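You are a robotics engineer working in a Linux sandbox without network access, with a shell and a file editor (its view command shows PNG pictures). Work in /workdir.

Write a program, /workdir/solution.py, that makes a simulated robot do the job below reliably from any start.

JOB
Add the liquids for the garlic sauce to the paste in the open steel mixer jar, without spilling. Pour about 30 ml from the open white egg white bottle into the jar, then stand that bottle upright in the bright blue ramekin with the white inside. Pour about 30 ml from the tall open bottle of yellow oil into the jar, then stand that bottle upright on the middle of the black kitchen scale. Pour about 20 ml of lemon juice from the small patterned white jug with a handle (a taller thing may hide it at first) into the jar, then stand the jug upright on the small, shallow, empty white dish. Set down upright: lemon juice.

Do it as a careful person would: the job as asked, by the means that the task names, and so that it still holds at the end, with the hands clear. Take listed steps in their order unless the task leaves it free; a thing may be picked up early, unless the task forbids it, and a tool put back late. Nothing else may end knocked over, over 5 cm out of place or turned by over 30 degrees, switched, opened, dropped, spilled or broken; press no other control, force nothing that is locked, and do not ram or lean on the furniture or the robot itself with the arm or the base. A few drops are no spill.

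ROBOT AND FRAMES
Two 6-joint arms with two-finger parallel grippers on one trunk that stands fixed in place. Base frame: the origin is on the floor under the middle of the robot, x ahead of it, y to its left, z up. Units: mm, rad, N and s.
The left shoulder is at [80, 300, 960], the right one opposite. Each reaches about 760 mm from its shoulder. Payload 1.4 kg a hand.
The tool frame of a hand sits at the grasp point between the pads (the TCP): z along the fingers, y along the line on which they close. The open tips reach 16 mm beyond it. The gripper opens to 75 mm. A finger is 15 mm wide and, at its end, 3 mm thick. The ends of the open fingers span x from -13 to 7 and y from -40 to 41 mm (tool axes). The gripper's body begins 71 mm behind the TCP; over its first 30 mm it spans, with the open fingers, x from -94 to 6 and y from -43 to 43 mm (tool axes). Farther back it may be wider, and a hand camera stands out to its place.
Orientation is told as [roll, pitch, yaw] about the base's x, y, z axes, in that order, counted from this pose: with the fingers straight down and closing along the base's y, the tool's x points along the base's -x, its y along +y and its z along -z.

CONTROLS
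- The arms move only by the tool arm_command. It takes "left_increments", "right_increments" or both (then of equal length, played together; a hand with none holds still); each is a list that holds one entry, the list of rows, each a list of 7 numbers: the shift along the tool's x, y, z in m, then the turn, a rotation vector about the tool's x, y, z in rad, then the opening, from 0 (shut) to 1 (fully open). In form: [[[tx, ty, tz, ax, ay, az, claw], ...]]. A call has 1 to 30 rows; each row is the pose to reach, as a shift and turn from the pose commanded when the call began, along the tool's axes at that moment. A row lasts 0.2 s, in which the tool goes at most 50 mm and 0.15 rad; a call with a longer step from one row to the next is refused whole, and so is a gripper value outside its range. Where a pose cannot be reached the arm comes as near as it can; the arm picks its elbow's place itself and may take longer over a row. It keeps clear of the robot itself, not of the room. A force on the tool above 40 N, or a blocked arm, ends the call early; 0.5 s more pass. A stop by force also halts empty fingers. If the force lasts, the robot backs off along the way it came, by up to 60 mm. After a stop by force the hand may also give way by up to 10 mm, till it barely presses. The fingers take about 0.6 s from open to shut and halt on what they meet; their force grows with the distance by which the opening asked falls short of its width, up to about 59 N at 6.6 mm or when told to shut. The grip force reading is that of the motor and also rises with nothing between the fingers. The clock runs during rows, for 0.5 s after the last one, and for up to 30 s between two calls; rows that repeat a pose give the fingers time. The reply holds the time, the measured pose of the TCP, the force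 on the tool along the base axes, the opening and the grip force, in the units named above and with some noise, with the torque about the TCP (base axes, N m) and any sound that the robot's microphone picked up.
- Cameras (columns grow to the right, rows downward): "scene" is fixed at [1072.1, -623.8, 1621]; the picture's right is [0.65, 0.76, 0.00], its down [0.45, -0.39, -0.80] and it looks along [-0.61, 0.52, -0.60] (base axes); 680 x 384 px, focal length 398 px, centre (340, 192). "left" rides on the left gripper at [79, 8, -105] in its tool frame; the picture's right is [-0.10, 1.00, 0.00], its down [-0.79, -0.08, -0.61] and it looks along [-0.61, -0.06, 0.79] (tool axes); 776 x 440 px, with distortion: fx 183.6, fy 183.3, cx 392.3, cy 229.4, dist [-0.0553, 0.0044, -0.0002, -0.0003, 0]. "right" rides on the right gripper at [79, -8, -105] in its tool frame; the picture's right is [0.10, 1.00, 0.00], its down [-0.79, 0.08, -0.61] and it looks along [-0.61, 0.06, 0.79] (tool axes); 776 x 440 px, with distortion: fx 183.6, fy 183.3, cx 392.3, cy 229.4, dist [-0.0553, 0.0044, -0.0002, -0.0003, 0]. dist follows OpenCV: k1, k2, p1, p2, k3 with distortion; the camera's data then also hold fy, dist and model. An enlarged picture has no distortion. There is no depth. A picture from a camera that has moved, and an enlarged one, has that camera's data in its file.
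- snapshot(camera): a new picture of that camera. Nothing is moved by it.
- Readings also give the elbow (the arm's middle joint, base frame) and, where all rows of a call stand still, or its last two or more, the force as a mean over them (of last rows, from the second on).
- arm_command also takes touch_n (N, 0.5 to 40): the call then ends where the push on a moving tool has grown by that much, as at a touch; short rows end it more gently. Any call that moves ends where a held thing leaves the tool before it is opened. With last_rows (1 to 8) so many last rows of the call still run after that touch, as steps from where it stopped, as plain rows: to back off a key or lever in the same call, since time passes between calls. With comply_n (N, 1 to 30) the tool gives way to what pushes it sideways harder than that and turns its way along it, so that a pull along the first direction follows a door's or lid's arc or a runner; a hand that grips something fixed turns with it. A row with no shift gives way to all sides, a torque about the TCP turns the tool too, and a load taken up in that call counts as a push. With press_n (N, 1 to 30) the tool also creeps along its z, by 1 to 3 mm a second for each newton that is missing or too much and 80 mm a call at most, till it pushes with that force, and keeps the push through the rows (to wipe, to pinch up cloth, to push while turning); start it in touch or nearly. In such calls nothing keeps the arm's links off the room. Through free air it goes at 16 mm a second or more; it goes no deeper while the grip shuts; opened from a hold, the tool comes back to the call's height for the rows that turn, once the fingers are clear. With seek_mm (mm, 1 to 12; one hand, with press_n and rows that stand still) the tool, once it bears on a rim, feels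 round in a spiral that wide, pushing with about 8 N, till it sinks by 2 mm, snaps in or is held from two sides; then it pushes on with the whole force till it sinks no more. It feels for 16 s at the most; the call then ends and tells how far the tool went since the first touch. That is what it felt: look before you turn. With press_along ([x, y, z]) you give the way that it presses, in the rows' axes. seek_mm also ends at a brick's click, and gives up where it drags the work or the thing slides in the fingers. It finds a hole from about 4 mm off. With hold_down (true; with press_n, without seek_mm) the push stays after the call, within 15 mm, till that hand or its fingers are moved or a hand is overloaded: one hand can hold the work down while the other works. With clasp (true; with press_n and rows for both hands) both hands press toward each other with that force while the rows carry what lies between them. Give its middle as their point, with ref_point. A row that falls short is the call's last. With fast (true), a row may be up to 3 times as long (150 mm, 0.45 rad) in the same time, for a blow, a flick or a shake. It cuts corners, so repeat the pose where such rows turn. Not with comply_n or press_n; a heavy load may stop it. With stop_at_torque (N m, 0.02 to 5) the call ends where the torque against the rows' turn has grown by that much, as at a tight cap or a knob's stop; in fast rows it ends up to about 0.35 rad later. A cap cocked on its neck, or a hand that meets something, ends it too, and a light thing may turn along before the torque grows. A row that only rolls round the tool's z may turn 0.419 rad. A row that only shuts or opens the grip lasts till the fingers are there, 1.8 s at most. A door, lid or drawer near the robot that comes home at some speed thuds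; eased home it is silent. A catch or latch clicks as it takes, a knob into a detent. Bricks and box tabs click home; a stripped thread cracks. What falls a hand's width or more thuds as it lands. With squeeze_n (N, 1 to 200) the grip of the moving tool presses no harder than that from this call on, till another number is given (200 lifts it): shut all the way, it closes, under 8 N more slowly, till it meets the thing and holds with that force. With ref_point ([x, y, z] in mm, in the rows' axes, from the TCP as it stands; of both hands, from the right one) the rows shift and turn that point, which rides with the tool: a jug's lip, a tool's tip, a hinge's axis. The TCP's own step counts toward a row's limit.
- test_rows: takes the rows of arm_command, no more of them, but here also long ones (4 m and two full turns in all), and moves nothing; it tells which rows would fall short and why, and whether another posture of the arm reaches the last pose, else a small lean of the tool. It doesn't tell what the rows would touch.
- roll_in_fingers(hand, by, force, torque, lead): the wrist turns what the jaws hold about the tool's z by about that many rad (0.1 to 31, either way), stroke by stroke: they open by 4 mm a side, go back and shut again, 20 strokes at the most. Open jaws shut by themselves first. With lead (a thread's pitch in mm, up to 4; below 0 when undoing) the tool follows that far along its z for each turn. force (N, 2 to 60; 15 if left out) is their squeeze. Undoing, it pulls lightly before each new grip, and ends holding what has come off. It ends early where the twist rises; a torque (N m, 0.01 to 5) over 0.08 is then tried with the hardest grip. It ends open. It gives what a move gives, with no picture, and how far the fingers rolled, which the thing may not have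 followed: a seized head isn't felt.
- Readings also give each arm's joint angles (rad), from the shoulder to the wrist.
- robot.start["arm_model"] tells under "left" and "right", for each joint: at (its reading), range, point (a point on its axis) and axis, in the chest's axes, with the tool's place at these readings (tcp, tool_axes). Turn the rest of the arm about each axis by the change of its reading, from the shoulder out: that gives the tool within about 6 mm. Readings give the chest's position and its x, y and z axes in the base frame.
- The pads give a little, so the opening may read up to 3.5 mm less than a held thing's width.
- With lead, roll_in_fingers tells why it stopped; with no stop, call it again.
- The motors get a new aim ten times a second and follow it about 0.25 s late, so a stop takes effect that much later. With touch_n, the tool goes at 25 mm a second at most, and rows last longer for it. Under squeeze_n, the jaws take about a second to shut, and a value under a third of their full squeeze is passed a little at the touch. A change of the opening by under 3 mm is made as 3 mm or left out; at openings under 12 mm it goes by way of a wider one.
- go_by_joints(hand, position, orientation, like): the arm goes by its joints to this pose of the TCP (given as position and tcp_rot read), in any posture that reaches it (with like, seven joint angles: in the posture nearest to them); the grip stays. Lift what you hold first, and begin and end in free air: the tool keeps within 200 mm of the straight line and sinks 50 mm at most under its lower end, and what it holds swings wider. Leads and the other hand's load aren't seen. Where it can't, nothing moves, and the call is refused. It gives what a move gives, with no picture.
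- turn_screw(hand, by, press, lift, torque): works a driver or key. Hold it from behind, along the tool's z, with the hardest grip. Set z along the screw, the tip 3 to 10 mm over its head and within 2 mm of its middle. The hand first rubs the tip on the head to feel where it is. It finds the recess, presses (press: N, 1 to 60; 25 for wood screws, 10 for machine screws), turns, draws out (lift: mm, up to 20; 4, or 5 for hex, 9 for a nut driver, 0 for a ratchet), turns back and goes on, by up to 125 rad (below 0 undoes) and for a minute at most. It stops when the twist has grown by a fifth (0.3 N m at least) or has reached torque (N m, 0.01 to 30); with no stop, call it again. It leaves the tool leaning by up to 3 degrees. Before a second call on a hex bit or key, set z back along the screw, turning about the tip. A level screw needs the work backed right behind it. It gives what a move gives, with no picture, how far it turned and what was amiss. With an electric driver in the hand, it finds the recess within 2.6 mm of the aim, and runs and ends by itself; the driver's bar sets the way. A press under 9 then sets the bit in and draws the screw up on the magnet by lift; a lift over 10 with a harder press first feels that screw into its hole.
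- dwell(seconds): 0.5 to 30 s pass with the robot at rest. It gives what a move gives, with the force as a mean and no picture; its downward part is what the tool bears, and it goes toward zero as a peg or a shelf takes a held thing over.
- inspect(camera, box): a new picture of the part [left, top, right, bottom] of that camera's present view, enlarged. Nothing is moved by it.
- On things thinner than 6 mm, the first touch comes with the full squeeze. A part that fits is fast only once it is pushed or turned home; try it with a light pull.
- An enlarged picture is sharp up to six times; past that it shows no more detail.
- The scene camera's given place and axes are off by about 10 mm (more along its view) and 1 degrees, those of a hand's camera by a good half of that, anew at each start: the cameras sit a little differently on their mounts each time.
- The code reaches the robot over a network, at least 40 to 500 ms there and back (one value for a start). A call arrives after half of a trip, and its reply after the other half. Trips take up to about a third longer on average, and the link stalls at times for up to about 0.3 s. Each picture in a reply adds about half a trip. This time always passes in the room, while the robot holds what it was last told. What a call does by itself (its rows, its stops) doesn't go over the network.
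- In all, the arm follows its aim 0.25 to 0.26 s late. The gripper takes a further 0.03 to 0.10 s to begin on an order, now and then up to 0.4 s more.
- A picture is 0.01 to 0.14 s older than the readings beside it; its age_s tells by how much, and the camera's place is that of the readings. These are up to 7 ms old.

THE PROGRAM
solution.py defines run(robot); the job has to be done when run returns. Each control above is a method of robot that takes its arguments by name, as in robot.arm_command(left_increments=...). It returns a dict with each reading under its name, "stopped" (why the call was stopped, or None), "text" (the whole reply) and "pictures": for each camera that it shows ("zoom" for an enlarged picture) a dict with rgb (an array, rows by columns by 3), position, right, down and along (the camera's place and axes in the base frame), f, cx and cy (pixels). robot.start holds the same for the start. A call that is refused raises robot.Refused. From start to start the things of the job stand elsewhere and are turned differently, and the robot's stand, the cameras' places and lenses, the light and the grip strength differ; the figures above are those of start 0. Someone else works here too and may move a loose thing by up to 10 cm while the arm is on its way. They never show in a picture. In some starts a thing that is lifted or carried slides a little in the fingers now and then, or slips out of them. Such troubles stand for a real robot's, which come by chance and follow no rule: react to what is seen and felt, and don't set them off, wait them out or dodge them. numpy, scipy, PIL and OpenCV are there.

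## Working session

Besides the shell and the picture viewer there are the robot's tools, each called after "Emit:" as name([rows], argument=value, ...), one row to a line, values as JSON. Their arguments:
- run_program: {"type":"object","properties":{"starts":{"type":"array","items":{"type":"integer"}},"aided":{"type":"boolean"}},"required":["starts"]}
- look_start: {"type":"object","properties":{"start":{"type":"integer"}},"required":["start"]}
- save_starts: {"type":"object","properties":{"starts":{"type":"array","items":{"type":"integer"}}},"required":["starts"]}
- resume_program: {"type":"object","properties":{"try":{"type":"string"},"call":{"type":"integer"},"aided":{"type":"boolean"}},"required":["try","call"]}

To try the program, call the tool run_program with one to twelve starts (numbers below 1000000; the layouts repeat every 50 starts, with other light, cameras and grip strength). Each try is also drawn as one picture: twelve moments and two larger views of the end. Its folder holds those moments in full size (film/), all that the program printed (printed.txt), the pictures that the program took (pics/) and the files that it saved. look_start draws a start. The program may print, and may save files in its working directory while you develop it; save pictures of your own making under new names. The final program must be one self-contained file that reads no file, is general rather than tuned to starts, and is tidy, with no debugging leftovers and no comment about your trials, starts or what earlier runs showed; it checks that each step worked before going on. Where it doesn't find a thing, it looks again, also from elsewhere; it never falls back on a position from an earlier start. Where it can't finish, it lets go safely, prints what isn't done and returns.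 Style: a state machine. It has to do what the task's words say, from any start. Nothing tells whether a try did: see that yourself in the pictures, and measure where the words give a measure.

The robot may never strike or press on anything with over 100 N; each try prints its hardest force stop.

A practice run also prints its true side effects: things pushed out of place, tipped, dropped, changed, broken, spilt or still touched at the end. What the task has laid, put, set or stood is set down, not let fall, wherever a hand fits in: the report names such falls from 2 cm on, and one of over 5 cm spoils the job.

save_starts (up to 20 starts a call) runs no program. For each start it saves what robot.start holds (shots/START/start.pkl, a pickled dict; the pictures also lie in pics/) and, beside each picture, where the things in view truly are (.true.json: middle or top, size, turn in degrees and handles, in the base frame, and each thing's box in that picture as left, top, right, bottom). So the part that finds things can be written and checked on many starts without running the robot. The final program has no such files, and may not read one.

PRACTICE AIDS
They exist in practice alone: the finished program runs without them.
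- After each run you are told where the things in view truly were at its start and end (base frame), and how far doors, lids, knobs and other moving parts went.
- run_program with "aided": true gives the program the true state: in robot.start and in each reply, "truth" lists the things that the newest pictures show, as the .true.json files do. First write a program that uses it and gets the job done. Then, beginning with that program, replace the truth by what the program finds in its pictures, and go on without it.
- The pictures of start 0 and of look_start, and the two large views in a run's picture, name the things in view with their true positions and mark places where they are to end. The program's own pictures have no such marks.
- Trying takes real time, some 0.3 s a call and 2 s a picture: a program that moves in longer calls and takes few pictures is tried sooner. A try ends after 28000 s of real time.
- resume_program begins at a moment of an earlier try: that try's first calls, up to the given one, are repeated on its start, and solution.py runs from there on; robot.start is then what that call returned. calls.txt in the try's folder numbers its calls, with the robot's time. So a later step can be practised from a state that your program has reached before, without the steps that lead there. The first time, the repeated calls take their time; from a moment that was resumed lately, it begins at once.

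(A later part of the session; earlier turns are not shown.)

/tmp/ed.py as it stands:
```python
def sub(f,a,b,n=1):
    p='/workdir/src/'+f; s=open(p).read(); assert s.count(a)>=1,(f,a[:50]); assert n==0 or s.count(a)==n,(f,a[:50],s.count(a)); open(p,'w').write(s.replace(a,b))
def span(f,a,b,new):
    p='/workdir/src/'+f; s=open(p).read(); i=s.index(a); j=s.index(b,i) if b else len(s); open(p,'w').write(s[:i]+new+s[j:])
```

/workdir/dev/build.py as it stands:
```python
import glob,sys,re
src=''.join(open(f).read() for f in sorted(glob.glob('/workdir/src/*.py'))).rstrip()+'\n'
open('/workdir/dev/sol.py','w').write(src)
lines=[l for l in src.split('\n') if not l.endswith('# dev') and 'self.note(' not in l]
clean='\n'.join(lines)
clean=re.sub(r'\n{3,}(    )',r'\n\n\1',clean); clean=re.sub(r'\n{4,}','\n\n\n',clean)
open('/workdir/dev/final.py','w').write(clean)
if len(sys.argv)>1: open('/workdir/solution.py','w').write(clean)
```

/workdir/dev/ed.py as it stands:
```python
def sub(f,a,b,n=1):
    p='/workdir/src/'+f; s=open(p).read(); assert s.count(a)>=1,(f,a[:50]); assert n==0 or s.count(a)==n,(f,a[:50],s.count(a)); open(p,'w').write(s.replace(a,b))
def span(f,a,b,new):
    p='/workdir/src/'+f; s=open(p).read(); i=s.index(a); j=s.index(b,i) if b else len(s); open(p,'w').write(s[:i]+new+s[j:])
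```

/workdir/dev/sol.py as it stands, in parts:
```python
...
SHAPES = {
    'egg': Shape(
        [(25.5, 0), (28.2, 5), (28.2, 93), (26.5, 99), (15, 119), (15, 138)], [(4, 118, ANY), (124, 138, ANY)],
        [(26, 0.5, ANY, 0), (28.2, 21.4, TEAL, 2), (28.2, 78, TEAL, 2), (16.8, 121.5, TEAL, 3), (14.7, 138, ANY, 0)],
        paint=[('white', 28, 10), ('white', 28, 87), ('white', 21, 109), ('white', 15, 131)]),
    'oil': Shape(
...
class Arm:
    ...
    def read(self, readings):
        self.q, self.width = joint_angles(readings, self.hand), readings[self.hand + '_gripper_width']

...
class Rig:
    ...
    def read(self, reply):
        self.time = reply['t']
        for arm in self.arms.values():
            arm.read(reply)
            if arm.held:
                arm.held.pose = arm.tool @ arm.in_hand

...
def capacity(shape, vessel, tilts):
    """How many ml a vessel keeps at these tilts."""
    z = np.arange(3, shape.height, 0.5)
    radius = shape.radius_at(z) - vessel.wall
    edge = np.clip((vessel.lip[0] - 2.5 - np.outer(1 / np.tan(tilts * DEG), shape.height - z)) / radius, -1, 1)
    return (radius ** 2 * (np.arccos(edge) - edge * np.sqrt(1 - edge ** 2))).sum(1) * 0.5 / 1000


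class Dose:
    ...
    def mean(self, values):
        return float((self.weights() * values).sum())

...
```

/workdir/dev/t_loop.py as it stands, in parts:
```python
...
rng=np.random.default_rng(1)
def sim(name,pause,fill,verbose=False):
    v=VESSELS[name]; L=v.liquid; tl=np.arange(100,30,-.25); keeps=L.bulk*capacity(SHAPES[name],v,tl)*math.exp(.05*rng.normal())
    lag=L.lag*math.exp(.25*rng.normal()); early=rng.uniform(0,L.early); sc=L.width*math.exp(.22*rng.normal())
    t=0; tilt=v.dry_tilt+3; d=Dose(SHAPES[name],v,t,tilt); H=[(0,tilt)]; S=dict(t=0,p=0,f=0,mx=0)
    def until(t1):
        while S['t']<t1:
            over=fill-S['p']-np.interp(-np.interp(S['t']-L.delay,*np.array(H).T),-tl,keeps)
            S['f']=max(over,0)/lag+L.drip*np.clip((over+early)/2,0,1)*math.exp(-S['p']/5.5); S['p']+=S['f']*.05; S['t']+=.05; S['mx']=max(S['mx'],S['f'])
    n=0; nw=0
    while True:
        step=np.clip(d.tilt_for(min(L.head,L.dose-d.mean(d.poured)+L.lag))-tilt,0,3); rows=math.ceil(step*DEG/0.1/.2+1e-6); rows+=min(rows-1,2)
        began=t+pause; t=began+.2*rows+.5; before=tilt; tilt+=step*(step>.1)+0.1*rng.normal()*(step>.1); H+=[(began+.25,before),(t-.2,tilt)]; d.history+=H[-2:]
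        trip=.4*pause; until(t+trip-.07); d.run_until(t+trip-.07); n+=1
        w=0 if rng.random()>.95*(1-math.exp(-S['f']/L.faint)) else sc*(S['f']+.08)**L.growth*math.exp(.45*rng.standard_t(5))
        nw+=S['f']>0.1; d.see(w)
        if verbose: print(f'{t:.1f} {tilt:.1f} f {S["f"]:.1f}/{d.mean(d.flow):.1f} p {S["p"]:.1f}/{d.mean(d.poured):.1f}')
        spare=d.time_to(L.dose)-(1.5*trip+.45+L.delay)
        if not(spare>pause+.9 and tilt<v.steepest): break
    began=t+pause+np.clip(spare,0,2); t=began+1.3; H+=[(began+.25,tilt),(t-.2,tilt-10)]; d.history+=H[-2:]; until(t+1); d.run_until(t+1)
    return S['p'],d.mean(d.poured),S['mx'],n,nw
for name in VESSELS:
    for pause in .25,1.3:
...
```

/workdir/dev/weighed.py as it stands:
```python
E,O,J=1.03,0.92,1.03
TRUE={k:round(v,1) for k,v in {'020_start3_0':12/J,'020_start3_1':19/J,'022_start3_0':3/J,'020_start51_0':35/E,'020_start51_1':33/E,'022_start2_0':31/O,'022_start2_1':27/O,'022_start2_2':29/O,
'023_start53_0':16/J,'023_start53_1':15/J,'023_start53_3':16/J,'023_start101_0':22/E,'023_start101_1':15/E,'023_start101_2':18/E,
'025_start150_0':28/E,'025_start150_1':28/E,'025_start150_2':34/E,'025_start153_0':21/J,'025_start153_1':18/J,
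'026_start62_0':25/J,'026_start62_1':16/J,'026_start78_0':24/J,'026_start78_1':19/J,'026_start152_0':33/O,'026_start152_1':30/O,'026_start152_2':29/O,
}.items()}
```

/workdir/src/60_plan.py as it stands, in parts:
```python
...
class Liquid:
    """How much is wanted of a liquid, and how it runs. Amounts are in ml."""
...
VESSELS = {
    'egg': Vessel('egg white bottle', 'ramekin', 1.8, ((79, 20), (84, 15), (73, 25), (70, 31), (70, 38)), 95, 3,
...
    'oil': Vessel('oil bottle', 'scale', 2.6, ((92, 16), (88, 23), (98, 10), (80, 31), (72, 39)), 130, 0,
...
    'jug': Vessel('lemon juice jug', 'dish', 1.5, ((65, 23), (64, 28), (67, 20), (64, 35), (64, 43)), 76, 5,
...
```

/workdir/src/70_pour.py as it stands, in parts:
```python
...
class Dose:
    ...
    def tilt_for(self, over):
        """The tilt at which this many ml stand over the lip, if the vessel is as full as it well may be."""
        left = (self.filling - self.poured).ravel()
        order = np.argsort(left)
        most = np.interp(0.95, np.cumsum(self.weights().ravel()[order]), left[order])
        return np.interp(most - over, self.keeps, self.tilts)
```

```bash
cd /workdir/dev; grep -n "Liquid" ../src/*.py; sed -n '/^class Liquid/,/^VESSELS/p' ../src/20_shapes.py ../src/60_plan.py ../src/40_world.py| head -60; grep -n "VESSELS = " -A8 ../src/*.py | cut -c1-230
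(python3 t_fitdose2.py jug slope,head,shown,gamma,sigma,early,drip,first > /tmp/fj.txt 2>&1 &) ; timeout 500 python3 t_fitdose2.py oil slope,head,shown,gamma,sigma,early,drip > /tmp/fo.txt 2>&1; cat /tmp/fo.txt /tmp/fj.txt
```

```text
../src/60_plan.py:9:class Liquid:
../src/60_plan.py:44:    liquid: Liquid
../src/60_plan.py:47:EGG_WHITE = Liquid(30, 156, 0.92, 4.3, 0.2, 10, 0.6, 0.75, 0.37, 1.0, 0.9, 17)
../src/60_plan.py:48:OIL = Liquid(30, 226, 1.05, 6.5, 0.3, 3, 0.2, 0.27, 0.205, 0.63, 0.45, 20)
../src/60_plan.py:49:LEMON_JUICE = Liquid(20, 63, 0.9, 3.0, 0.25, 4, 0.43, 0.35, 0.45, 0.45, 0.45, 9)
class Liquid:
    """How much is wanted of a liquid, and how it runs. Amounts are in ml."""

    dose: float
    filling: float      # roughly, in its vessel
    bulk: float         # what its vessel keeps of it, over what the vessel's shape lets expect
    lag: float          # what stands over the lip runs off in about so many seconds
    delay: float        # seconds till the stream answers a tilt
    early: float        # drops may come when it is still this far from the lip
    drip: float         # and they make so many ml/s at first
    faint: float        # a flow under this often shows in no picture
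    width: float        # mm of stream that a picture shows at 1 ml/s
    growth: float       # the power of the flow by which that grows
    smear: float        # the length in mm over which its stream looks the same
    head: float         # what is to stand over the lip while it is poured


@dataclass
class Vessel:
    """How a vessel is gripped and poured, and where it ends. Angles are in degrees."""

    label: str
    goal: str
    weight: float       # roughly, in N
    grips: tuple        # height of the grip and dip of the fingers, the best first
    highest_grip: float
    ahead: float        # how far its axis stands beyond the grasp point
    lip: tuple          # radius and height of its rim
    lead: float         # how far the lip goes past the jar's middle
    gap: float          # how high it should stay over the jar's rim where it would hide its own stream
    asides: tuple       # angles between the fingers and the way it tips, the best first
    crossing: float     # what it costs to tip it toward the arm's own side, where it hides the jar
    dry_tilt: float     # up to here nothing runs out
    steepest: float
    wall: float
    liquid: Liquid


EGG_WHITE = Liquid(30, 156, 0.92, 4.3, 0.2, 10, 0.6, 0.75, 0.37, 1.0, 0.9, 17)
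OIL = Liquid(30, 226, 1.05, 6.5, 0.3, 3, 0.2, 0.27, 0.205, 0.63, 0.45, 20)
LEMON_JUICE = Liquid(20, 63, 0.9, 3.0, 0.25, 4, 0.43, 0.35, 0.45, 0.45, 0.45, 9)
VESSELS = {
../src/60_plan.py:50:VESSELS = {
../src/60_plan.py-51-    'egg': Vessel('egg white bottle', 'ramekin', 1.8, ((79, 20), (84, 15), (73, 25), (70, 31), (70, 38)), 95, 3,
../src/60_plan.py-52-                  (13, 138), -12, 20, (70, 60, 80, 50, 90), 20, 52, 96, 1.5, EGG_WHITE),
../src/60_plan.py-53-    'oil': Vessel('oil bottle', 'scale', 2.6, ((92, 16), (88, 23), (98, 10), (80, 31), (72, 39)), 130, 0,
../src/60_plan.py-54-                  (12, 218), -12, 20, (80, 70, 90, 60), 25, 62, 96, 1.5, OIL),
../src/60_plan.py-55-    'jug': Vessel('lemon juice jug', 'dish', 1.5, ((65, 23), (64, 28), (67, 20), (64, 35), (64, 43)), 76, 5,
../src/60_plan.py-56-                  (23, 80), 6, 45, (45, 53, 61, 69, 77, 85), 2, 47, 86, 2.5, LEMON_JUICE),
../src/60_plan.py-57-}
../src/60_plan.py-58-# Where a vessel's foot rests on each of the goals, in the goal's frame.
oil {'slope': 1.05, 'head': 6.5, 'power': 1, 'delay': 0.3, 'shown': 0.21, 'gamma': 0.63, 'sigma': 0.45, 'miss': 0.05, 'q0': 0.27, 'eps': 0.11, 'early': 3, 'drip': 0.2, 'first': 3, 'ssc': 0.2}
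   021_start10_1 None 41.2+-14.7;   021_start28_1 None 44.1+-12.2;   022_start2_0 33.7 31.4+-4.1;   022_start2_1 29.3 29.2+-2.1;   022_start2_2 31.5 27.1+-1.8;   023_start5_1 None 30.8+-3.7;   026_start152_0 35.9 31.0+-6.7;   026_start152_1 32.6 29.9+-5.7;   026_start152_2 31.5 29.5+-7.0;
   ll -162.4
oil {'slope': 1.17, 'head': 7.15, 'power': 1, 'delay': 0.3, 'shown': 0.19, 'gamma': 0.63, 'sigma': 0.44, 'miss': 0.05, 'q0': 0.27, 'eps': 0.11, 'early': 2.47, 'drip': 0.22, 'first': 3, 'ssc': 0.2}
   021_start10_1 None 45.4+-15.7;   021_start28_1 None 49.2+-14.2;   022_start2_0 33.7 34.3+-4.6;   022_start2_1 29.3 31.8+-2.3;   022_start2_2 31.5 29.5+-2.0;   023_start5_1 None 33.9+-4.2;   026_start152_0 35.9 34.2+-7.2;   026_start152_1 32.6 32.8+-6.4;   026_start152_2 31.5 32.8+-7.7;
   ll -158.3
jug {'slope': 0.9, 'head': 2.9, 'power': 1, 'delay': 0.25, 'shown': 0.44, 'gamma': 0.45, 'sigma': 0.5, 'miss': 0.05, 'q0': 0.34, 'eps': 0.08, 'early': 4, 'drip': 0.44, 'first': 4.6, 'ssc': 0.25}
   020_start3_0 11.7 14.6+-2.5;   020_start3_1 18.4 16.7+-2.4;   021_start10_2 None 39.2+-2.8;   021_start28_2 None 39.9+-2.8;   022_start3_0 2.9 1.8+-0.8;   023_start5_2 None 17.2+-1.9;   023_start53_0 15.5 17.2+-1.9;   023_start53_1 14.6 15.0+-1.6;   023_start53_3 15.5 16.2+-1.4;   025_start153_0 20.4 19.7+-2.9;   025_start153_1 17.5 18.5+-2.3;   026_start62_0 24.3 19.2+-3.0;   026_start62_1 15.5 15.6+-2.6;   026_start78_0 23.3 19.4+-3.1;   026_start78_1 18.4 18.8+-2.8;
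   ll -272.8
```

```bash
cd /workdir/dev; sleep 20; cat /tmp/fj.txt | tail -3; timeout 500 python3 t_fitdose2.py egg slope,head,shown,gamma,sigma,early,drip,first | tail -6
```

```text
jug {'slope': 0.91, 'head': 2.35, 'power': 1, 'delay': 0.25, 'shown': 0.45, 'gamma': 0.45, 'sigma': 0.51, 'miss': 0.05, 'q0': 0.34, 'eps': 0.08, 'early': 3.61, 'drip': 0.44, 'first': 5.16, 'ssc': 0.25}
   020_start3_0 11.7 15.5+-2.5;   020_start3_1 18.4 17.6+-2.3;   021_start10_2 None 40.3+-2.7;   021_start28_2 None 40.8+-2.7;   022_start3_0 2.9 1.8+-0.8;   023_start5_2 None 17.6+-1.8;   023_start53_0 15.5 17.8+-1.8;   023_start53_1 14.6 15.7+-1.5;   023_start53_3 15.5 16.7+-1.3;   025_start153_0 20.4 20.6+-2.8;   025_start153_1 17.5 19.3+-2.2;   026_start62_0 24.3 20.3+-2.9;   026_start62_1 15.5 16.4+-2.5;   026_start78_0 23.3 20.4+-3.0;   026_start78_1 18.4 19.7+-2.7;
   ll -271.5
egg {'slope': 0.92, 'head': 4.4, 'power': 1, 'delay': 0.2, 'shown': 0.37, 'gamma': 1.0, 'sigma': 0.4, 'miss': 0.05, 'q0': 0.7, 'eps': 0.06, 'early': 10, 'drip': 0.55, 'first': 6, 'ssc': 0.2}
   020_start51_0 34.0 28.4+-2.9;   020_start51_1 32.0 29.0+-2.9;   021_start10_0 None 30.2+-3.8;   021_start2_0 None 21.6+-2.9;   021_start28_0 None 19.4+-2.3;   022_start100_0 None 16.7+-1.9;   023_start101_0 21.4 24.8+-2.4;   023_start101_1 14.6 14.4+-1.2;   023_start101_2 17.5 18.8+-1.3;   023_start5_0 None 22.4+-1.8;   025_start150_0 27.2 29.6+-3.1;   025_start150_1 27.2 29.5+-3.9;   025_start150_2 33.0 29.0+-2.8;
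   ll -226.6
egg {'slope': 0.95, 'head': 4.59, 'power': 1, 'delay': 0.2, 'shown': 0.37, 'gamma': 1.13, 'sigma': 0.32, 'miss': 0.05, 'q0': 0.7, 'eps': 0.06, 'early': 10.16, 'drip': 0.6, 'first': 7.05, 'ssc': 0.2}
   020_start51_0 34.0 28.6+-2.6;   020_start51_1 32.0 28.9+-2.5;   021_start10_0 None 30.1+-3.1;   021_start2_0 None 21.2+-2.4;   021_start28_0 None 19.2+-1.8;   022_start100_0 None 17.0+-1.5;   023_start101_0 21.4 25.1+-2.0;   023_start101_1 14.6 14.7+-0.9;   023_start101_2 17.5 19.5+-0.9;   023_start5_0 None 23.0+-1.5;   025_start150_0 27.2 29.6+-2.3;   025_start150_1 27.2 29.4+-3.1;   025_start150_2 33.0 29.0+-2.3;
   ll -221.2
```

```bash
cd /workdir/dev; python3 - <<'E'
from ed import *
sub('60_plan.py','OIL = Liquid(30, 226, 1.05, 6.5, 0.3, 3, 0.2, 0.27, 0.205, 0.63, 0.45, 20)','OIL = Liquid(30, 255, 1.14, 7.0, 0.3, 2.6, 0.22, 0.27, 0.19, 0.63, 0.45, 20)')
sub('60_plan.py','LEMON_JUICE = Liquid(20, 63, 0.9, 3.0, 0.25, 4, 0.43, 0.35, 0.45, 0.45, 0.45, 9)','LEMON_JUICE = Liquid(20, 60, 0.91, 2.5, 0.25, 3.7, 0.44, 0.35, 0.45, 0.45, 0.45, 9)')
sub('60_plan.py','EGG_WHITE = Liquid(30, 156, 0.92, 4.3, 0.2, 10, 0.6, 0.75, 0.37, 1.0, 0.9, 17)','EGG_WHITE = Liquid(30, 160, 0.94, 4.5, 0.2, 10, 0.6, 0.75, 0.37, 1.05, 0.9, 17)')
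E
python3 build.py > /dev/null; python3 t_dose.py | awk '{print $1,$2,$4,$6,$8}' | grep -v "^01" | sort -k2,2 -s | column -c 200
python3 - <<'E'
s=open('t_loop.py').read()
s=s.replace("-tilt,0,3)","-tilt,0,MX)").replace("def sim(name,pause,fill,verbose=False):","def sim(name,pause,fill,MX=3,verbose=False):")
s=s[:s.index("for name in VESSELS:")]+'''
name=sys.argv[1]
for head,MX in eval(sys.argv[2]):
    VESSELS[name].liquid.head=head
    R=np.array([sim(name,rng.uniform(.25,1.3),VESSELS[name].liquid.filling*rng.uniform(.75,1.3),MX) for _ in range(60)])
    print(name,head,MX,'true',R[:,0].mean().round(1),R[:,0].std().round(1),R[:,0].min().round(),R[:,0].max().round(),'est',R[:,1].mean().round(1),R[:,1].std().round(1),'peak',R[:,2].mean().round(1),R[:,2].max().round(1),'n',R[:,3:].mean(0),flush=True)
'''
open('t_loop.py','w').write(s)
E
(timeout 550 python3 t_loop.py jug "[(9,3),(6,3),(9,1.5),(4,3)]" > /tmp/lj.txt 2>&1 &); timeout 550 python3 t_loop.py oil "[(20,3),(14,3),(10,3)]"; cat /tmp/lj.txt
```

```text
oil 20 3 true 29.8 6.9 17.0 59.0 est 29.9 0.1 peak 2.8 6.3 n [20.87 12.77]
oil 14 3 true 29.2 5.2 17.0 40.0 est 29.9 0.1 peak 2.3 3.9 n [24.42 15.43]
oil 10 3 true 29.7 3.9 17.0 42.0 est 30.0 0.4 peak 2.0 3.8 n [29.92 19.6 ]
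jug 9 3 true 20.1 2.3 16.0 27.0 est 19.8 0.1 peak 2.6 3.6 n [10.62  6.73]
jug 6 3 true 19.6 2.3 15.0 26.0 est 19.9 0.2 peak 2.0 3.3 n [13.87 10.2 ]
jug 9 1.5 true 19.6 2.0 14.0 25.0 est 19.8 0.1 peak 2.4 2.9 n [14.28  7.7 ]
jug 4 3 true 20.0 2.0 16.0 26.0 est 20.0 0.2 peak 1.5 2.5 n [19.83 15.92]bash: column: command not found
```

```bash
cd /workdir/dev; python3 t_dose.py | awk '{printf "%s %s %s %s f%s %s | ", $1,$2,$4,$6,$8,$14; if (NR%3==0) print ""}' | grep -v "^01"; echo; python3 - <<'E'
from util import *
for k in VESSELS:
    T=np.arange(50,95,2.) if k!='oil' else np.arange(66,93,1.)
    print(k,' '.join(f'{t:.0f}:{c:.0f}' for t,c in zip(T,VESSELS[k].liquid.bulk*capacity(SHAPES[k],VESSELS[k],T))))
E
```

```text
020_start3_0 jug 11.7 15.0+-2.2 f64 60.4/63.0 | 020_start3_1 jug 18.4 17.9+-2.3 f52 75.7/52.2 | 020_start51_0 egg 34.0 28.8+-3.1 f146 77.4/78.5 | 
020_start51_1 egg 32.0 29.7+-3.2 f113 82.1/83.8 | 021_start10_0 egg None 29.9+-3.9 f188 69.0/72.1 | 021_start10_1 oil None 37.6+-12.8 f219 70.9/74.4 | 
021_start10_2 jug None 40.4+-2.8 f51 66.6/68.9 | 021_start10_3 jug None 0.3+-1.1 f39  | 021_start10_4 jug None 0.1+-0.6 f51  | 
021_start28_0 egg None 20.0+-2.6 f143 76.9/78.7 | 021_start28_1 oil None 46.7+-12.3 f265 85.1/86.5 | 021_start28_2 jug None 40.2+-2.5 f63 60.6/63.3 | 
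021_start2_0 egg None 21.6+-3.0 f166 73.8/76.1 | 021_start5_0 egg None 0.1+-0.5 f122  | 022_start100_0 egg None 17.0+-2.0 f151 76.5/77.6 | 
022_start2_0 oil 33.7 33.9+-4.6 f227 86.9/87.4 | 022_start2_1 oil 29.3 31.4+-2.4 f204 87.7/87.9 | 022_start2_2 oil 31.5 29.2+-2.2 f162 89.3/89.3 | 
022_start3_0 jug 2.9 1.9+-0.8 f58 64.0/64.0 | 022_start3_1 jug None 0.0+-0.0 f58  | 022_start3_2 jug None 0.0+-0.1 f53  | 
022_start6_0 jug None 0.0+-0.0 f58  | 022_start6_1 jug None 0.0+-0.1 f55  | 022_start6_2 jug None 0.0+-0.0 f58  | 
023_start101_0 egg 21.4 25.3+-2.6 f144 78.6/79.5 | 023_start101_1 egg 14.6 15.1+-1.5 f116 80.8/81.3 | 023_start101_2 egg 17.5 19.4+-1.6 f110 81.7/82.7 | 
023_start53_0 jug 15.5 17.6+-1.8 f63 61.5/63.2 | 023_start53_1 jug 14.6 15.7+-1.5 f46 68.4/69.2 | 023_start53_3 jug 15.5 16.7+-1.3 f28 76.1/76.9 | 
023_start5_0 egg None 22.9+-2.0 f138 78.5/79.4 | 023_start5_1 oil None 33.4+-4.1 f289 84.1/84.6 | 023_start5_2 jug None 17.2+-1.7 f64 60.8/62.3 | 
025_start150_0 egg 27.2 30.0+-3.4 f154 75.2/77.6 | 025_start150_1 egg 27.2 29.8+-4.2 f125 79.8/81.9 | 025_start150_2 egg 33.0 29.9+-3.4 f88 84.2/85.9 | 
025_start153_0 jug 20.4 20.4+-2.8 f53 64.4/67.6 | 025_start153_1 jug 17.5 20.0+-2.8 f32 74.9/77.0 | 025_start153_2 jug None 5.0+-1.8 f14 82.3/83.8 | 
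025_start153_3 jug None 0.1+-0.2 f6  | 025_start61_0 egg None 30.0+-3.6 f153 76.1/78.5 | 025_start61_1 oil None 34.7+-11.6 f353 80.4/83.7 | 
025_start61_3 jug None 20.4+-2.8 f56 64.5/67.5 | 025_start8_0 egg None 29.6+-3.5 f189 70.1/73.2 | 025_start8_1 oil None 32.8+-9.2 f263 84.9/85.8 | 
025_start8_2 jug None 20.6+-2.6 f60 62.3/65.2 | 026_start152_0 oil 35.9 32.8+-7.0 f302 82.9/84.3 | 026_start152_1 oil 32.6 32.8+-6.4 f245 85.5/86.6 | 
026_start152_2 oil 31.5 33.0+-8.0 f210 87.2/88.5 | 026_start25_0 egg None 30.1+-3.8 f166 72.6/75.7 | 026_start25_1 oil None 32.3+-8.2 f301 83.5/84.9 | 
026_start25_2 jug None 20.4+-2.8 f60 61.3/64.4 | 026_start62_0 jug 24.3 20.7+-3.1 f49 67.1/70.1 | 026_start62_1 jug 15.5 17.2+-2.9 f28 75.4/78.3 | 
026_start62_2 jug None 0.4+-1.0 f5  | 026_start62_3 jug None 0.4+-1.0 f7  | 026_start78_0 jug 23.3 20.2+-2.9 f56 63.6/66.6 | 
026_start78_1 jug 18.4 20.6+-3.3 f34 73.1/76.1 | 

egg 50:226 52:225 54:223 56:221 58:219 60:216 62:213 64:209 66:204 68:199 70:192 72:184 74:174 76:162 78:148 80:133 82:117 84:101 86:86 88:71 90:56 92:42 94:30
oil 66:499 67:496 68:493 69:490 70:486 71:481 72:476 73:470 74:463 75:456 76:446 77:436 78:423 79:408 80:390 81:369 82:346 83:322 84:297 85:272 86:246 87:220 88:195 89:169 90:145 91:121 92:98
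jug 50:89 52:85 54:82 56:78 58:74 60:69 62:64 64:59 66:54 68:49 70:44 72:39 74:34 76:30 78:25 80:21 82:17 84:13 86:10 88:7 90:4 92:2 94:1
```

```bash
cd /workdir/dev; python3 - <<'E'
from ed import *
sub('70_pour.py','np.interp(0.95, np.cumsum','np.interp(0.985, np.cumsum')
sub('60_plan.py','Liquid(30, 255, 1.14','Liquid(30, 265, 1.14')
E
python3 build.py >/dev/null; sed -i 's/range(60)/range(80)/' t_loop.py
(timeout 550 python3 t_loop.py jug "[(9,3),(6.5,3),(5,3)]" > /tmp/lj.txt 2>&1; timeout 300 python3 t_loop.py egg "[(17,3),(12,3),(9,3)]" >> /tmp/lj.txt 2>&1 ) & timeout 550 python3 t_loop.py oil "[(18,3),(14,3),(11,3)]"; wait; cat /tmp/lj.txt
```

```text
oil 18 3 true 30.3 4.7 21.0 44.0 est 29.8 0.1 peak 2.5 4.2 n [24.43 14.65]
oil 14 3 true 29.6 3.6 21.0 41.0 est 29.9 0.2 peak 2.1 4.1 n [27.32 16.07]
oil 11 3 true 30.0 3.9 23.0 47.0 est 29.9 0.2 peak 2.0 4.0 n [33.29 20.18]
jug 9 3 true 19.7 2.6 14.0 28.0 est 19.8 0.1 peak 2.5 3.3 n [10.99  7.11]
jug 6.5 3 true 20.3 2.3 16.0 27.0 est 19.9 0.2 peak 2.0 3.2 n [14.36 10.3 ]
jug 5 3 true 20.2 2.2 15.0 28.0 est 20.0 0.2 peak 1.7 2.8 n [18.2  13.21]
egg 17 3 true 29.1 3.9 21.0 40.0 est 29.8 0.1 peak 2.9 3.9 n [18.43 11.01]
egg 12 3 true 29.6 3.7 21.0 40.0 est 29.8 0.1 peak 2.3 3.7 n [21.56 13.53]
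egg 9 3 true 29.9 3.2 23.0 39.0 est 29.9 0.1 peak 1.9 3.1 n [25.68 16.71]
```

```bash
cd /workdir/dev; python3 - <<'E'
from ed import *
sub('60_plan.py','0.63, 0.45, 20)','0.63, 0.45, 14)')
sub('60_plan.py','0.45, 0.45, 0.45, 9)','0.45, 0.45, 0.45, 6.5)')
sub('60_plan.py','1.05, 0.9, 17)','1.05, 0.9, 12)')
E
python3 build.py >/dev/null; awk '/ t [0-9]/{a=$7" "$9} /second/{printf "%s/%s(%s) ", a,$3,$5} /poured [0-9.]*$/{print ""}' ../runs/026_start78/notes.txt; python3 t_gauge.py 9 0.75 026_start78,0,3: 026_start78,s0,3:
```

```text
51.87 0.00/0.00(108) 54.62 0.00/0.00(99) 57.71 0.00/0.00(99) 60.61 0.00/0.00(88) 63.56 0.00/0.00(88) 66.63 0.34/0.76(82) 68.16 1.08/0.51(82) 69.40 0.47/0.42(82) 71.19 1.07/0.46(82) 73.07 0.48/1.74(82) 74.30 0.58/0.84(82) 
52.50 0.00/0.00(143) 55.70 0.00/0.00(137) 58.56 0.00/0.00(136) 61.42 0.00/0.00(136) 64.41 0.00/0.00(135) 67.24 0.00/0.00(130) 70.35 0.00/0.00(122) 73.08 0.00/0.00(122) 76.07 0.39/1.04(122) 77.21 0.44/0.31(122) 79.77 0.62/1.25(122) 81.25 0.05/0.74(122) 83.38 0.62/0.85(122) 85.14 0.21/0.83(122) 
```

View /workdir/pics/a.png

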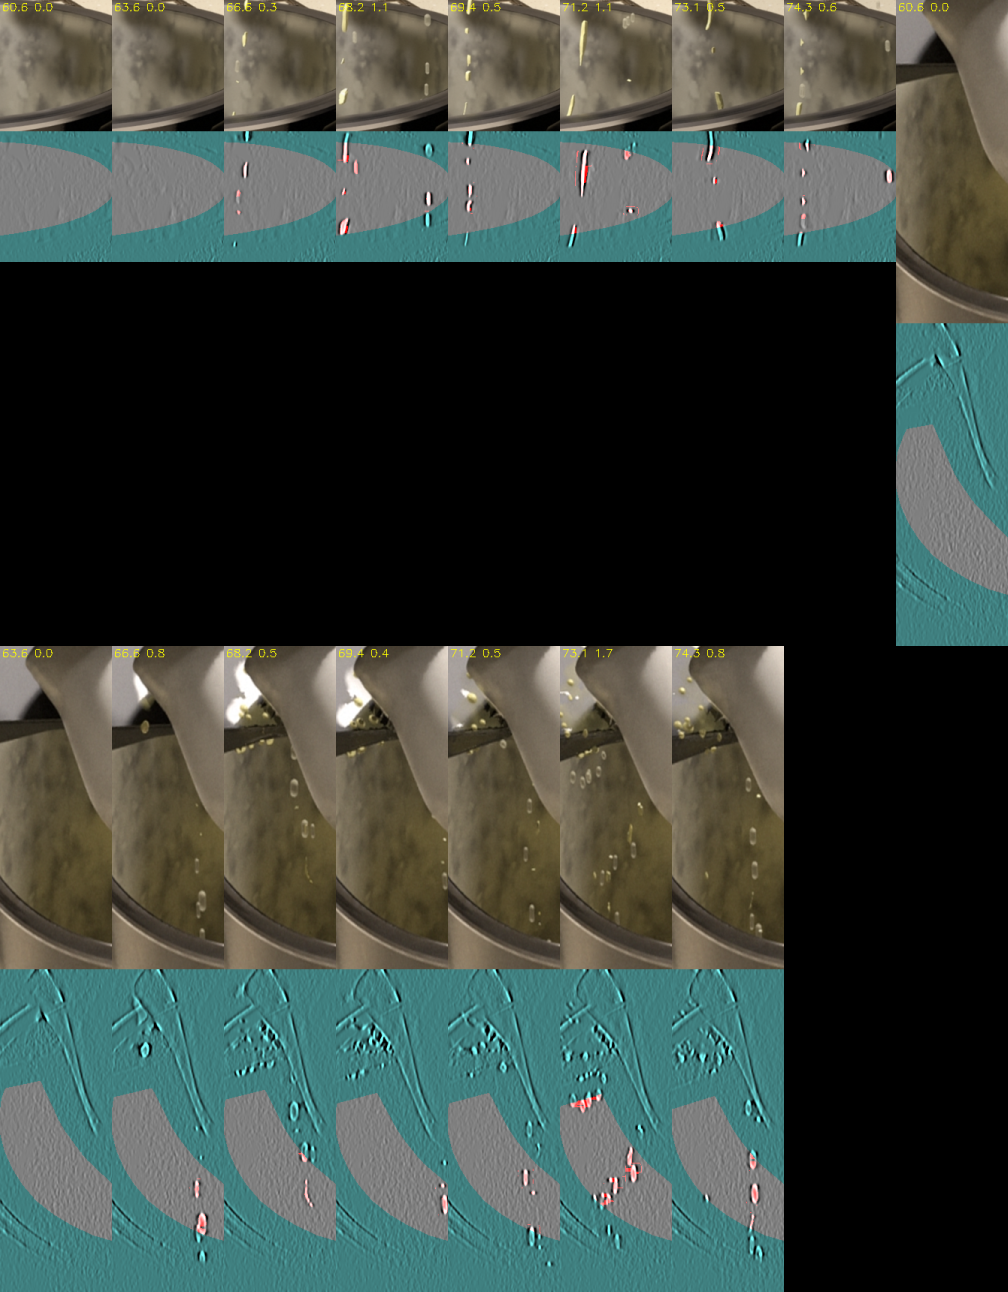

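```bash
cd /workdir; cat src/10_geometry.py src/20_shapes.py src/25_robot_shape.py; cat dev/build.py
```

```text
import itertools
import math
import time
from dataclasses import dataclass

import cv2
import numpy as np
from scipy.ndimage import median_filter
from scipy.optimize import least_squares
from scipy.spatial import cKDTree
from scipy.spatial.transform import Rotation

# ---------------------------------------------------------------- geometry (mm, rad)

X, Y, Z = np.eye(3)
DEG = math.pi / 180
COUNTER = 900.0


def unit(v):
    return v / np.maximum(np.linalg.norm(v, axis=-1, keepdims=True), 1e-9)


def rot(axis, angle):
    """Rotation matrices about one axis, for any array of angles."""
    cross = np.cross(np.eye(3), axis)
    angle = np.asarray(angle, float)[..., None, None]
    return np.eye(3) + np.sin(angle) * cross + (1 - np.cos(angle)) * (cross @ cross)


def turn(vector):
    return Rotation.from_rotvec(vector).as_matrix()


def turn_of(matrix):
    return Rotation.from_matrix(matrix).as_rotvec()


def pose(R=np.eye(3), p=(0, 0, 0)):
    R, p = np.asarray(R, float), np.asarray(p, float)
    T = np.zeros(np.broadcast_shapes(R.shape[:-2], p.shape[:-1]) + (4, 4))
    T[..., :3, :3], T[..., :3, 3], T[..., 3, 3] = R, p, 1
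    return T


def shift(*p):
    return pose(p=p if len(p) == 3 else p[0])


def inv(T):
    back = np.swapaxes(T[..., :3, :3], -1, -2)
    return pose(back, -(back @ T[..., :3, 3:])[..., 0])


def apply(T, points):
    points = np.asarray(points, float)
    return points @ np.swapaxes(T[..., :3, :3], -1, -2) + (T[..., None, :3, 3] if points.ndim > 1 else T[..., :3, 3])


def nudged(T, delta):
    """T shifted by delta[:3] and turned about its origin by delta[3:], both in base axes."""
    return pose(turn(delta[..., 3:]) @ T[..., :3, :3], T[..., :3, 3] + delta[..., :3])


def difference(A, B):
    """The delta that nudges B onto A."""
    return np.concatenate([A[..., :3, 3] - B[..., :3, 3], turn_of(A[..., :3, :3] @ np.swapaxes(B[..., :3, :3], -1, -2))], -1)


def between(A, B, count=12):
    return nudged(A, np.linspace(0, 1, count)[:, None] * difference(B, A))


def polar(radius, angle, z=0.0):
    return np.stack(np.broadcast_arrays(radius * np.cos(angle), radius * np.sin(angle), z), -1)


def azimuth(v):
    return np.arctan2(v[..., 1], v[..., 0])


def wrap(angle):
    return (angle + math.pi) % (2 * math.pi) - math.pi


def lean(T):
    """The angle between a frame's z and the vertical."""
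    return math.acos(np.clip(T[2, 2], -1, 1))


def heading(bearing, dip, roll=0.0):
    """Tool axes with the fingers pointing along a bearing, dipped below level, and the camera underneath."""
    return rot(Z, bearing) @ rot(Y, math.pi / 2 + np.asarray(dip)) @ rot(Z, roll)


def along(line, step):
    """Evenly spaced points on a polyline, and its direction at each."""
    line = np.asarray(line, float)
    run = np.r_[0, np.cumsum(np.linalg.norm(np.diff(line, axis=0), axis=1))]
    count = max(1, round(run[-1] / step))
    at = (np.arange(count) + 0.5) * run[-1] / count
    points = np.stack([np.interp(at, run, column) for column in line.T], -1)
    return points, unit(np.diff(line, axis=0))[np.searchsorted(run, at) - 1]


# ---------------------------------------------------------------- arm kinematics

SIDE = {'left': 1.0, 'right': -1.0}
UPPER_ARM, FOREARM, FOREARM_BEND, WRIST = 264.0, 252.2, 0.2402, 74.0
STRAIGHTEST = math.cos(0.23)
WRIST_TO_TCP = np.array([44.0, 0.0, 166.4])
JOINT_RANGE = np.array([[-2.583, 3.019], [-1.536, 2.059], [0.035, 3.054],
                        [-1.536, 1.536], [0.035, 3.107], [-2.059, 2.059]])


def arm_base(hand):
    return np.array([60.0, 300.0 * SIDE[hand], 960.0])


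def chain(hand, q):
    """Tool poses and the places of shoulder, elbow, forearm end and wrist for arrays of joint angles."""
    q, side = np.asarray(q, float), SIDE[hand]
    bearing = -side * q[..., 0]
    pitch = q[..., 1] + q[..., 2] + q[..., 3]
    links = [arm_base(hand) + polar(20.0, bearing)]
    for length, angle in (UPPER_ARM, q[..., 1]), (FOREARM, q[..., 1] + q[..., 2] - FOREARM_BEND), (WRIST, pitch):
        links.append(links[-1] + length * polar(np.sin(angle), bearing, np.cos(angle)))
    R = rot(Z, bearing) @ rot(Y, pitch) @ rot(X, side * (math.pi / 2 - q[..., 4])) @ rot(Z, -side * q[..., 5])
    return pose(R, links[-1] + R @ WRIST_TO_TCP), np.stack(links, -2)


def forward(hand, q):
    return chain(hand, q)[0]


def room_in_range(q):
    return np.minimum(q - JOINT_RANGE[:, 0], JOINT_RANGE[:, 1] - q).min(-1)


def inverse(hand, T):
    """Joint angles for arrays of tool poses, and the angle left to the nearest limit (below 0: out of reach)."""
    side, R = SIDE[hand], T[..., :3, :3]
    wrist = T[..., :3, 3] - R @ WRIST_TO_TCP - arm_base(hand)
    bearing = azimuth(wrist)
    M = rot(Z, -bearing) @ R
    pitch = (np.arctan2(M[..., 0, 2], M[..., 2, 2]) + 0.8) % (2 * math.pi) - 0.8
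    out = np.hypot(wrist[..., 0], wrist[..., 1]) - 20 - WRIST * np.sin(pitch)
    up = wrist[..., 2] - WRIST * np.cos(pitch)
    stretch = (out ** 2 + up ** 2 - UPPER_ARM ** 2 - FOREARM ** 2) / (2 * UPPER_ARM * FOREARM)
    bend = np.arccos(np.clip(stretch, -1, STRAIGHTEST))
    shoulder = np.arctan2(out, up) - np.arctan2(FOREARM * np.sin(bend), UPPER_ARM + FOREARM * np.cos(bend))
    elbow = bend + FOREARM_BEND
    q = np.stack([-side * bearing, shoulder, elbow, pitch - shoulder - elbow,
                  math.pi / 2 + side * np.arcsin(np.clip(M[..., 1, 2], -1, 1)),
                  -side * np.arctan2(M[..., 1, 0], M[..., 1, 1])], -1)
    off_singular = np.minimum(bend - 0.25 - 4 * np.maximum(stretch - STRAIGHTEST, 0), np.hypot(wrist[..., 0], wrist[..., 1]) / 300 - 0.25)
    return q, np.minimum(room_in_range(q), off_singular)


# ---------------------------------------------------------------- shapes of the things

# A cue is the change of (lightness, redness, yellowness) across an edge, or on a line against both its sides.
ANY, DARKER, LIGHTER, WHITER = (0, 0, 0), (-1, 0, 0), (1, 0, 0), (0.3, 0.3, 0.9)
BLUER, TEAL, YELLOW, BROWN = (-0.3, -0.3, -0.9), (-0.5, -1.0, -0.5), (0, 0.5, 1.0), (-0.7, 0.7, 0.4)


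def circle(radius, z, step=9.0):
    return polar(radius, np.linspace(0, 2 * math.pi, max(8, round(2 * math.pi * radius / step)), endpoint=False), z)


def block(*spans, step=14.0):
    """Points on the faces of a box."""
    grid = np.stack(np.meshgrid(*[np.linspace(a, b, 2 + int((b - a) / step)) for a, b in spans]), -1).reshape(-1, 3)
    return grid[np.any((grid == grid.min(0)) | (grid == grid.max(0)), axis=1)]


class Shape:
    """The outline of a thing in its own frame, z up from the middle of its foot.

    wall:    (radius, z) from foot to top, for a round thing
    outline: (lowest z, highest z, cue) of the stretches of the wall that show as a silhouette
    rings:   (radius, z, cue, width); width 0 is an edge, its cue holding on the side of the thing's middle
    wires:   (polyline, cue, width) fixed in the thing; an edge's cue holds on its left, seen from above
    tubes:   (polyline, radius, cue), such as a handle
    paint:   (colour, radius, z) of surfaces that face a camera
    body:    points on the surface, for a thing that is not round
    """

    def __init__(self, wall, outline=(), rings=(), wires=(), tubes=(), paint=(), body=None):
        self.wall = np.array(wall, float)
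        self.outline, self.rings, self.wires, self.tubes, self.paint = outline, rings, wires, tubes, paint
        self.radius, self.height = self.wall.max(0)
        self.round, self.turnable = body is None, len(wires) + len(tubes) > 0
        if self.round:
            body = np.vstack([circle(r, z) for r, z in [self.wall[0], *along(self.wall, 9)[0], self.wall[-1]]])
        self.span = np.abs(body[:, :2]).max()
        self.parts = [body] + [(along(line, 7)[0][:, None] + radius * np.r_[np.eye(3), -np.eye(3)]).reshape(-1, 3)
                               for line, radius, _ in tubes]

    def radius_at(self, z):
        return np.interp(z, self.wall[:, 1], self.wall[:, 0])

    def hides(self, points, eye, margin=-0.8):
        """Whether the lines from these points to the eye pass through the body."""
        ray = unit(eye - points)
        level = np.maximum(np.hypot(ray[:, 0], ray[:, 1]), 0.2)
        nearest = -(points[:, :2] * ray[:, :2]).sum(1) / level ** 2
        run = nearest[:, None] + np.linspace(-1, 1, 13) * self.radius / level[:, None]
        run = np.clip(run, 2.0, np.linalg.norm(eye - points, axis=1)[:, None])
        x, y, z = np.moveaxis(points[:, None] + run[..., None] * ray[:, None], -1, 0)
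        return ((z > -margin) & (z < self.height + margin) & (np.hypot(x, y) < self.radius_at(z) + margin)).any(1)

    def round_edges(self, eye, step):
        bearing = azimuth(eye)
        wall, slope = along(self.wall, step)
        for low, high, cue in self.outline:
            keep = (wall[:, 1] > low) & (wall[:, 1] < high) & (slope[:, 1] > 0.3)
            (r, z), (dr, dz) = wall[keep].T, slope[keep].T
            cosine = (r + dr / dz * (eye[2] - z)) / max(math.hypot(*eye[:2]), 1.0)
            r, z, dr, dz, cosine = (a[np.abs(cosine) < 0.95] for a in (r, z, dr, dz, cosine))
            for angle in bearing + np.arccos(cosine), bearing - np.arccos(cosine):
                yield polar(r, angle, z), polar(dr, angle, dz), polar(-dz, angle, dr), cue, 0
        for r, z, cue, width in self.rings:
            angle = bearing + np.linspace(0, 2 * math.pi, max(12, round(2 * math.pi * r / step)), endpoint=False)
            points = polar(r, angle, z)
            inward = polar(-0.2, angle, 1.0 if z < self.height / 2 else -1.0) if z < self.height - 4 else polar(-1.0, angle)
            yield points, polar(1.0, angle + math.pi / 2), inward, cue, width

    def turned_edges(self, eye, step):
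        for line, cue, width in self.wires:
            points, direction = along(line, step)
            yield points, direction, np.cross(Z, direction), cue, width
        for line, radius, cue in self.tubes:
            points, direction = along(line, step)
            aside = unit(np.cross(direction, eye - points))
            for sign in 1, -1:
                yield points + sign * radius * aside, direction, -sign * aside, cue, 0

    def edges(self, eye, step, round_part=True, turned_part=True):
        """Rows of [point, direction, inward direction, cue, width] for the edges that an eye there sees."""
        parts = [*(self.round_edges(eye, step) if round_part else ()),
                 *(self.turned_edges(eye, step) if turned_part else ())]
        rows = np.vstack([np.c_[p, d, i, np.tile([*cue, width], (len(p), 1))] for p, d, i, cue, width in parts])
        return rows[~self.hides(rows[:, :3], eye)]


def rounded_rectangle(half_x, half_y, corner, z):
    angle = np.linspace(0, math.pi / 2, 5)
    arcs = [polar(corner, angle + k * math.pi / 2, z) + [sx * (half_x - corner), sy * (half_y - corner), 0]
            for k, (sx, sy) in enumerate([(1, 1), (-1, 1), (-1, -1), (1, -1)])]
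    return np.vstack(arcs + [arcs[0][:1]])


def upright_curve(points):
    return [(x, 0, z) for x, z in points]


def spout(radius):
    angle = np.linspace(-0.5, 0.5, 9)
    return polar(radius + 7.0 * np.exp(-(angle / 0.36) ** 2), angle, 79.5)


# The jug's spout points along its x, the jar's handle too; the scale's display lies toward its -x.
SHAPES = {
    'egg': Shape(
        [(25.5, 0), (28.2, 5), (28.2, 93), (26.5, 99), (15, 119), (15, 138)], [(4, 118, ANY), (124, 138, ANY)],
        [(26, 0.5, ANY, 0), (28.2, 21.4, TEAL, 2), (28.2, 78, TEAL, 2), (16.8, 121.5, TEAL, 3), (14.7, 138, ANY, 0)],
        paint=[('white', 28, 10), ('white', 28, 87), ('white', 21, 109), ('white', 15, 131)]),
    'oil': Shape(
        [(28, 0), (30.8, 6), (30.8, 138), (13.5, 192), (13.5, 218)], [(4, 190, ANY)],
        [(28.5, 0.5, ANY, 0), (31, 44.6, BROWN, 2.5), (31, 110, BROWN, 2.5), (15.2, 201, YELLOW, 3)],
        paint=[('yellow', 30.8, 20), ('yellow', 30.8, 33)]),
    'jug': Shape(
        [(22, 0), (23, 3), (28.7, 22), (29.8, 29), (28.8, 38), (24.9, 55), (23.7, 64), (24.4, 80)], [(2, 70, ANY)],
        [(22.2, 0.5, ANY, 0), (23.5, 79.5, LIGHTER, 2.5)], [(spout(23.5), LIGHTER, 2.5)],
        [(upright_curve([(-28, 66.5), (-38, 69.5), (-50, 65), (-57.5, 54), (-56, 44), (-48, 33), (-38, 23), (-32, 21)]), 4.1, ANY)],
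        [('white', 27, 16), ('white', 28, 40), ('white', 23.5, 64)]),
    'jar': Shape(
        [(52.8, 0), (52.8, 18), (55.3, 19), (55.3, 42), (57.5, 45), (59.7, 60), (70, 165), (80, 168), (80, 171)],
        [(1, 41, DARKER), (46, 160, ANY)],
        [(53, 0, DARKER, 0), (56, 42.6, LIGHTER, 0), (80, 169, ANY, 0), (71.5, 171, ANY, 0)],
        tubes=[(upright_curve([(100, 60), (103, 158)]), 9.0, DARKER), (upright_curve([(78, 156), (96, 156)]), 8.0, DARKER)],
        paint=[('black', 53.5, 10), ('black', 56, 30)]),
    'ramekin': Shape(
        [(42.2, 0), (43.5, 38), (45, 40), (45, 44), (42.7, 46)], [(1, 44, BLUER)],
        [(42, 0, BLUER, 0), (42.7, 46, WHITER, 0)],
        paint=[('blue', 42.5, 10), ('blue', 43.5, 34)]),
    'dish': Shape(
        [(30, 0), (32, 3), (42, 10), (46.5, 20), (47.3, 25), (46, 26)], [(8, 25, ANY)],
        [(47.3, 25, ANY, 0), (42.3, 10.3, ANY, 0)],
        paint=[('white', 0, 10), ('white', 18, 12), ('white', -25, 12)]),
    'scale': Shape(
        [(1, 0), (1, 17)],
        wires=[(rounded_rectangle(110, 85, 18, 17), DARKER, 0),
               (rounded_rectangle(12.7, 30.5, 1, 18) - 85.3 * X, LIGHTER, 0)],
        paint=[('black', r, 18) for r in (-60, -30, 0, 40, 70)], body=block((-110, 110), (-85, 85), (17, 19))),
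}


# ---------------------------------------------------------------- shape of the robot

FULL_OPENING = 75.0
# Along a finger: tool z, how far its back reaches in x, and its thickness.
FINGER = np.array([(16, -8, 3), (4, -19, 4.8), (-8, -30, 7.2), (-20, -42, 11.8), (-33, -55, 17), (-46, -85, 22), (-58, -94, 24)], float)


def hand_parts(hand, opening, step=18):
    """Points on the convex parts of a hand, in its tool frame: two fingers, palm, motor and camera."""
    sections = FINGER if step > 12 else np.vstack([FINGER, along(FINGER, step)[0]])
    fingers = [np.array([(x, side * (opening / 2 + y), z) for z, back, thick in sections for y in (0, thick)
                         for x in np.linspace(7, back, 2 + int((7 - back) / step))]) for side in (1, -1)]
    palm = block((-95, 7), (-43, 43), (-87, -62), step=step)
    motor = polar(30.0, np.arange(10)[:, None] * math.pi / 5, np.linspace(-90, -190, 5)).reshape(-1, 3) - 44 * X
    camera = np.vstack([block((74, 103), (-11, 11), (-135, -106)), [(x, 0, -122) for x in range(-10, 75, 14)]])
    return [*fingers, palm, motor, camera + 9 * SIDE[hand] * Y]


def finger_outline(opening):
    """The edges of both fingers that their own camera sees against the room."""
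    wires = []
    for side in 1, -1:
        inner = [(back, side * (opening / 2 + 0.03 * (16 - z)), z) for z, back, _ in FINGER[3::-1]]
        outer = [(7, side * (opening / 2 + thick), z) for z, _, thick in FINGER[:6]]
        wires.append((np.array(inner + [(7, side * opening / 2, 16)] + outer) - [0.5, 0, 4.5], ANY, 0))
    return Shape([(0, 0), (0, 1)], wires=wires)


def link_parts(links):
    """Points round the upper arm, the forearm and the wrist."""
    ball = unit(block((-1, 1), (-1, 1), (-1, 1), step=2))
    return [(np.linspace(a, b, count)[:, None] + radius * ball).reshape(-1, 3)
            for a, b, radius, count in zip(links, links[1:], (45, 40, 36), (9, 9, 3))]


import glob,sys,re
src=''.join(open(f).read() for f in sorted(glob.glob('/workdir/src/*.py'))).rstrip()+'\n'
open('/workdir/dev/sol.py','w').write(src)
lines=[l for l in src.split('\n') if not l.endswith('# dev') and 'self.note(' not in l]
clean='\n'.join(lines)
clean=re.sub(r'\n{3,}(    )',r'\n\n\1',clean); clean=re.sub(r'\n{4,}','\n\n\n',clean)
open('/workdir/dev/final.py','w').write(clean)
if len(sys.argv)>1: open('/workdir/solution.py','w').write(clean)
```

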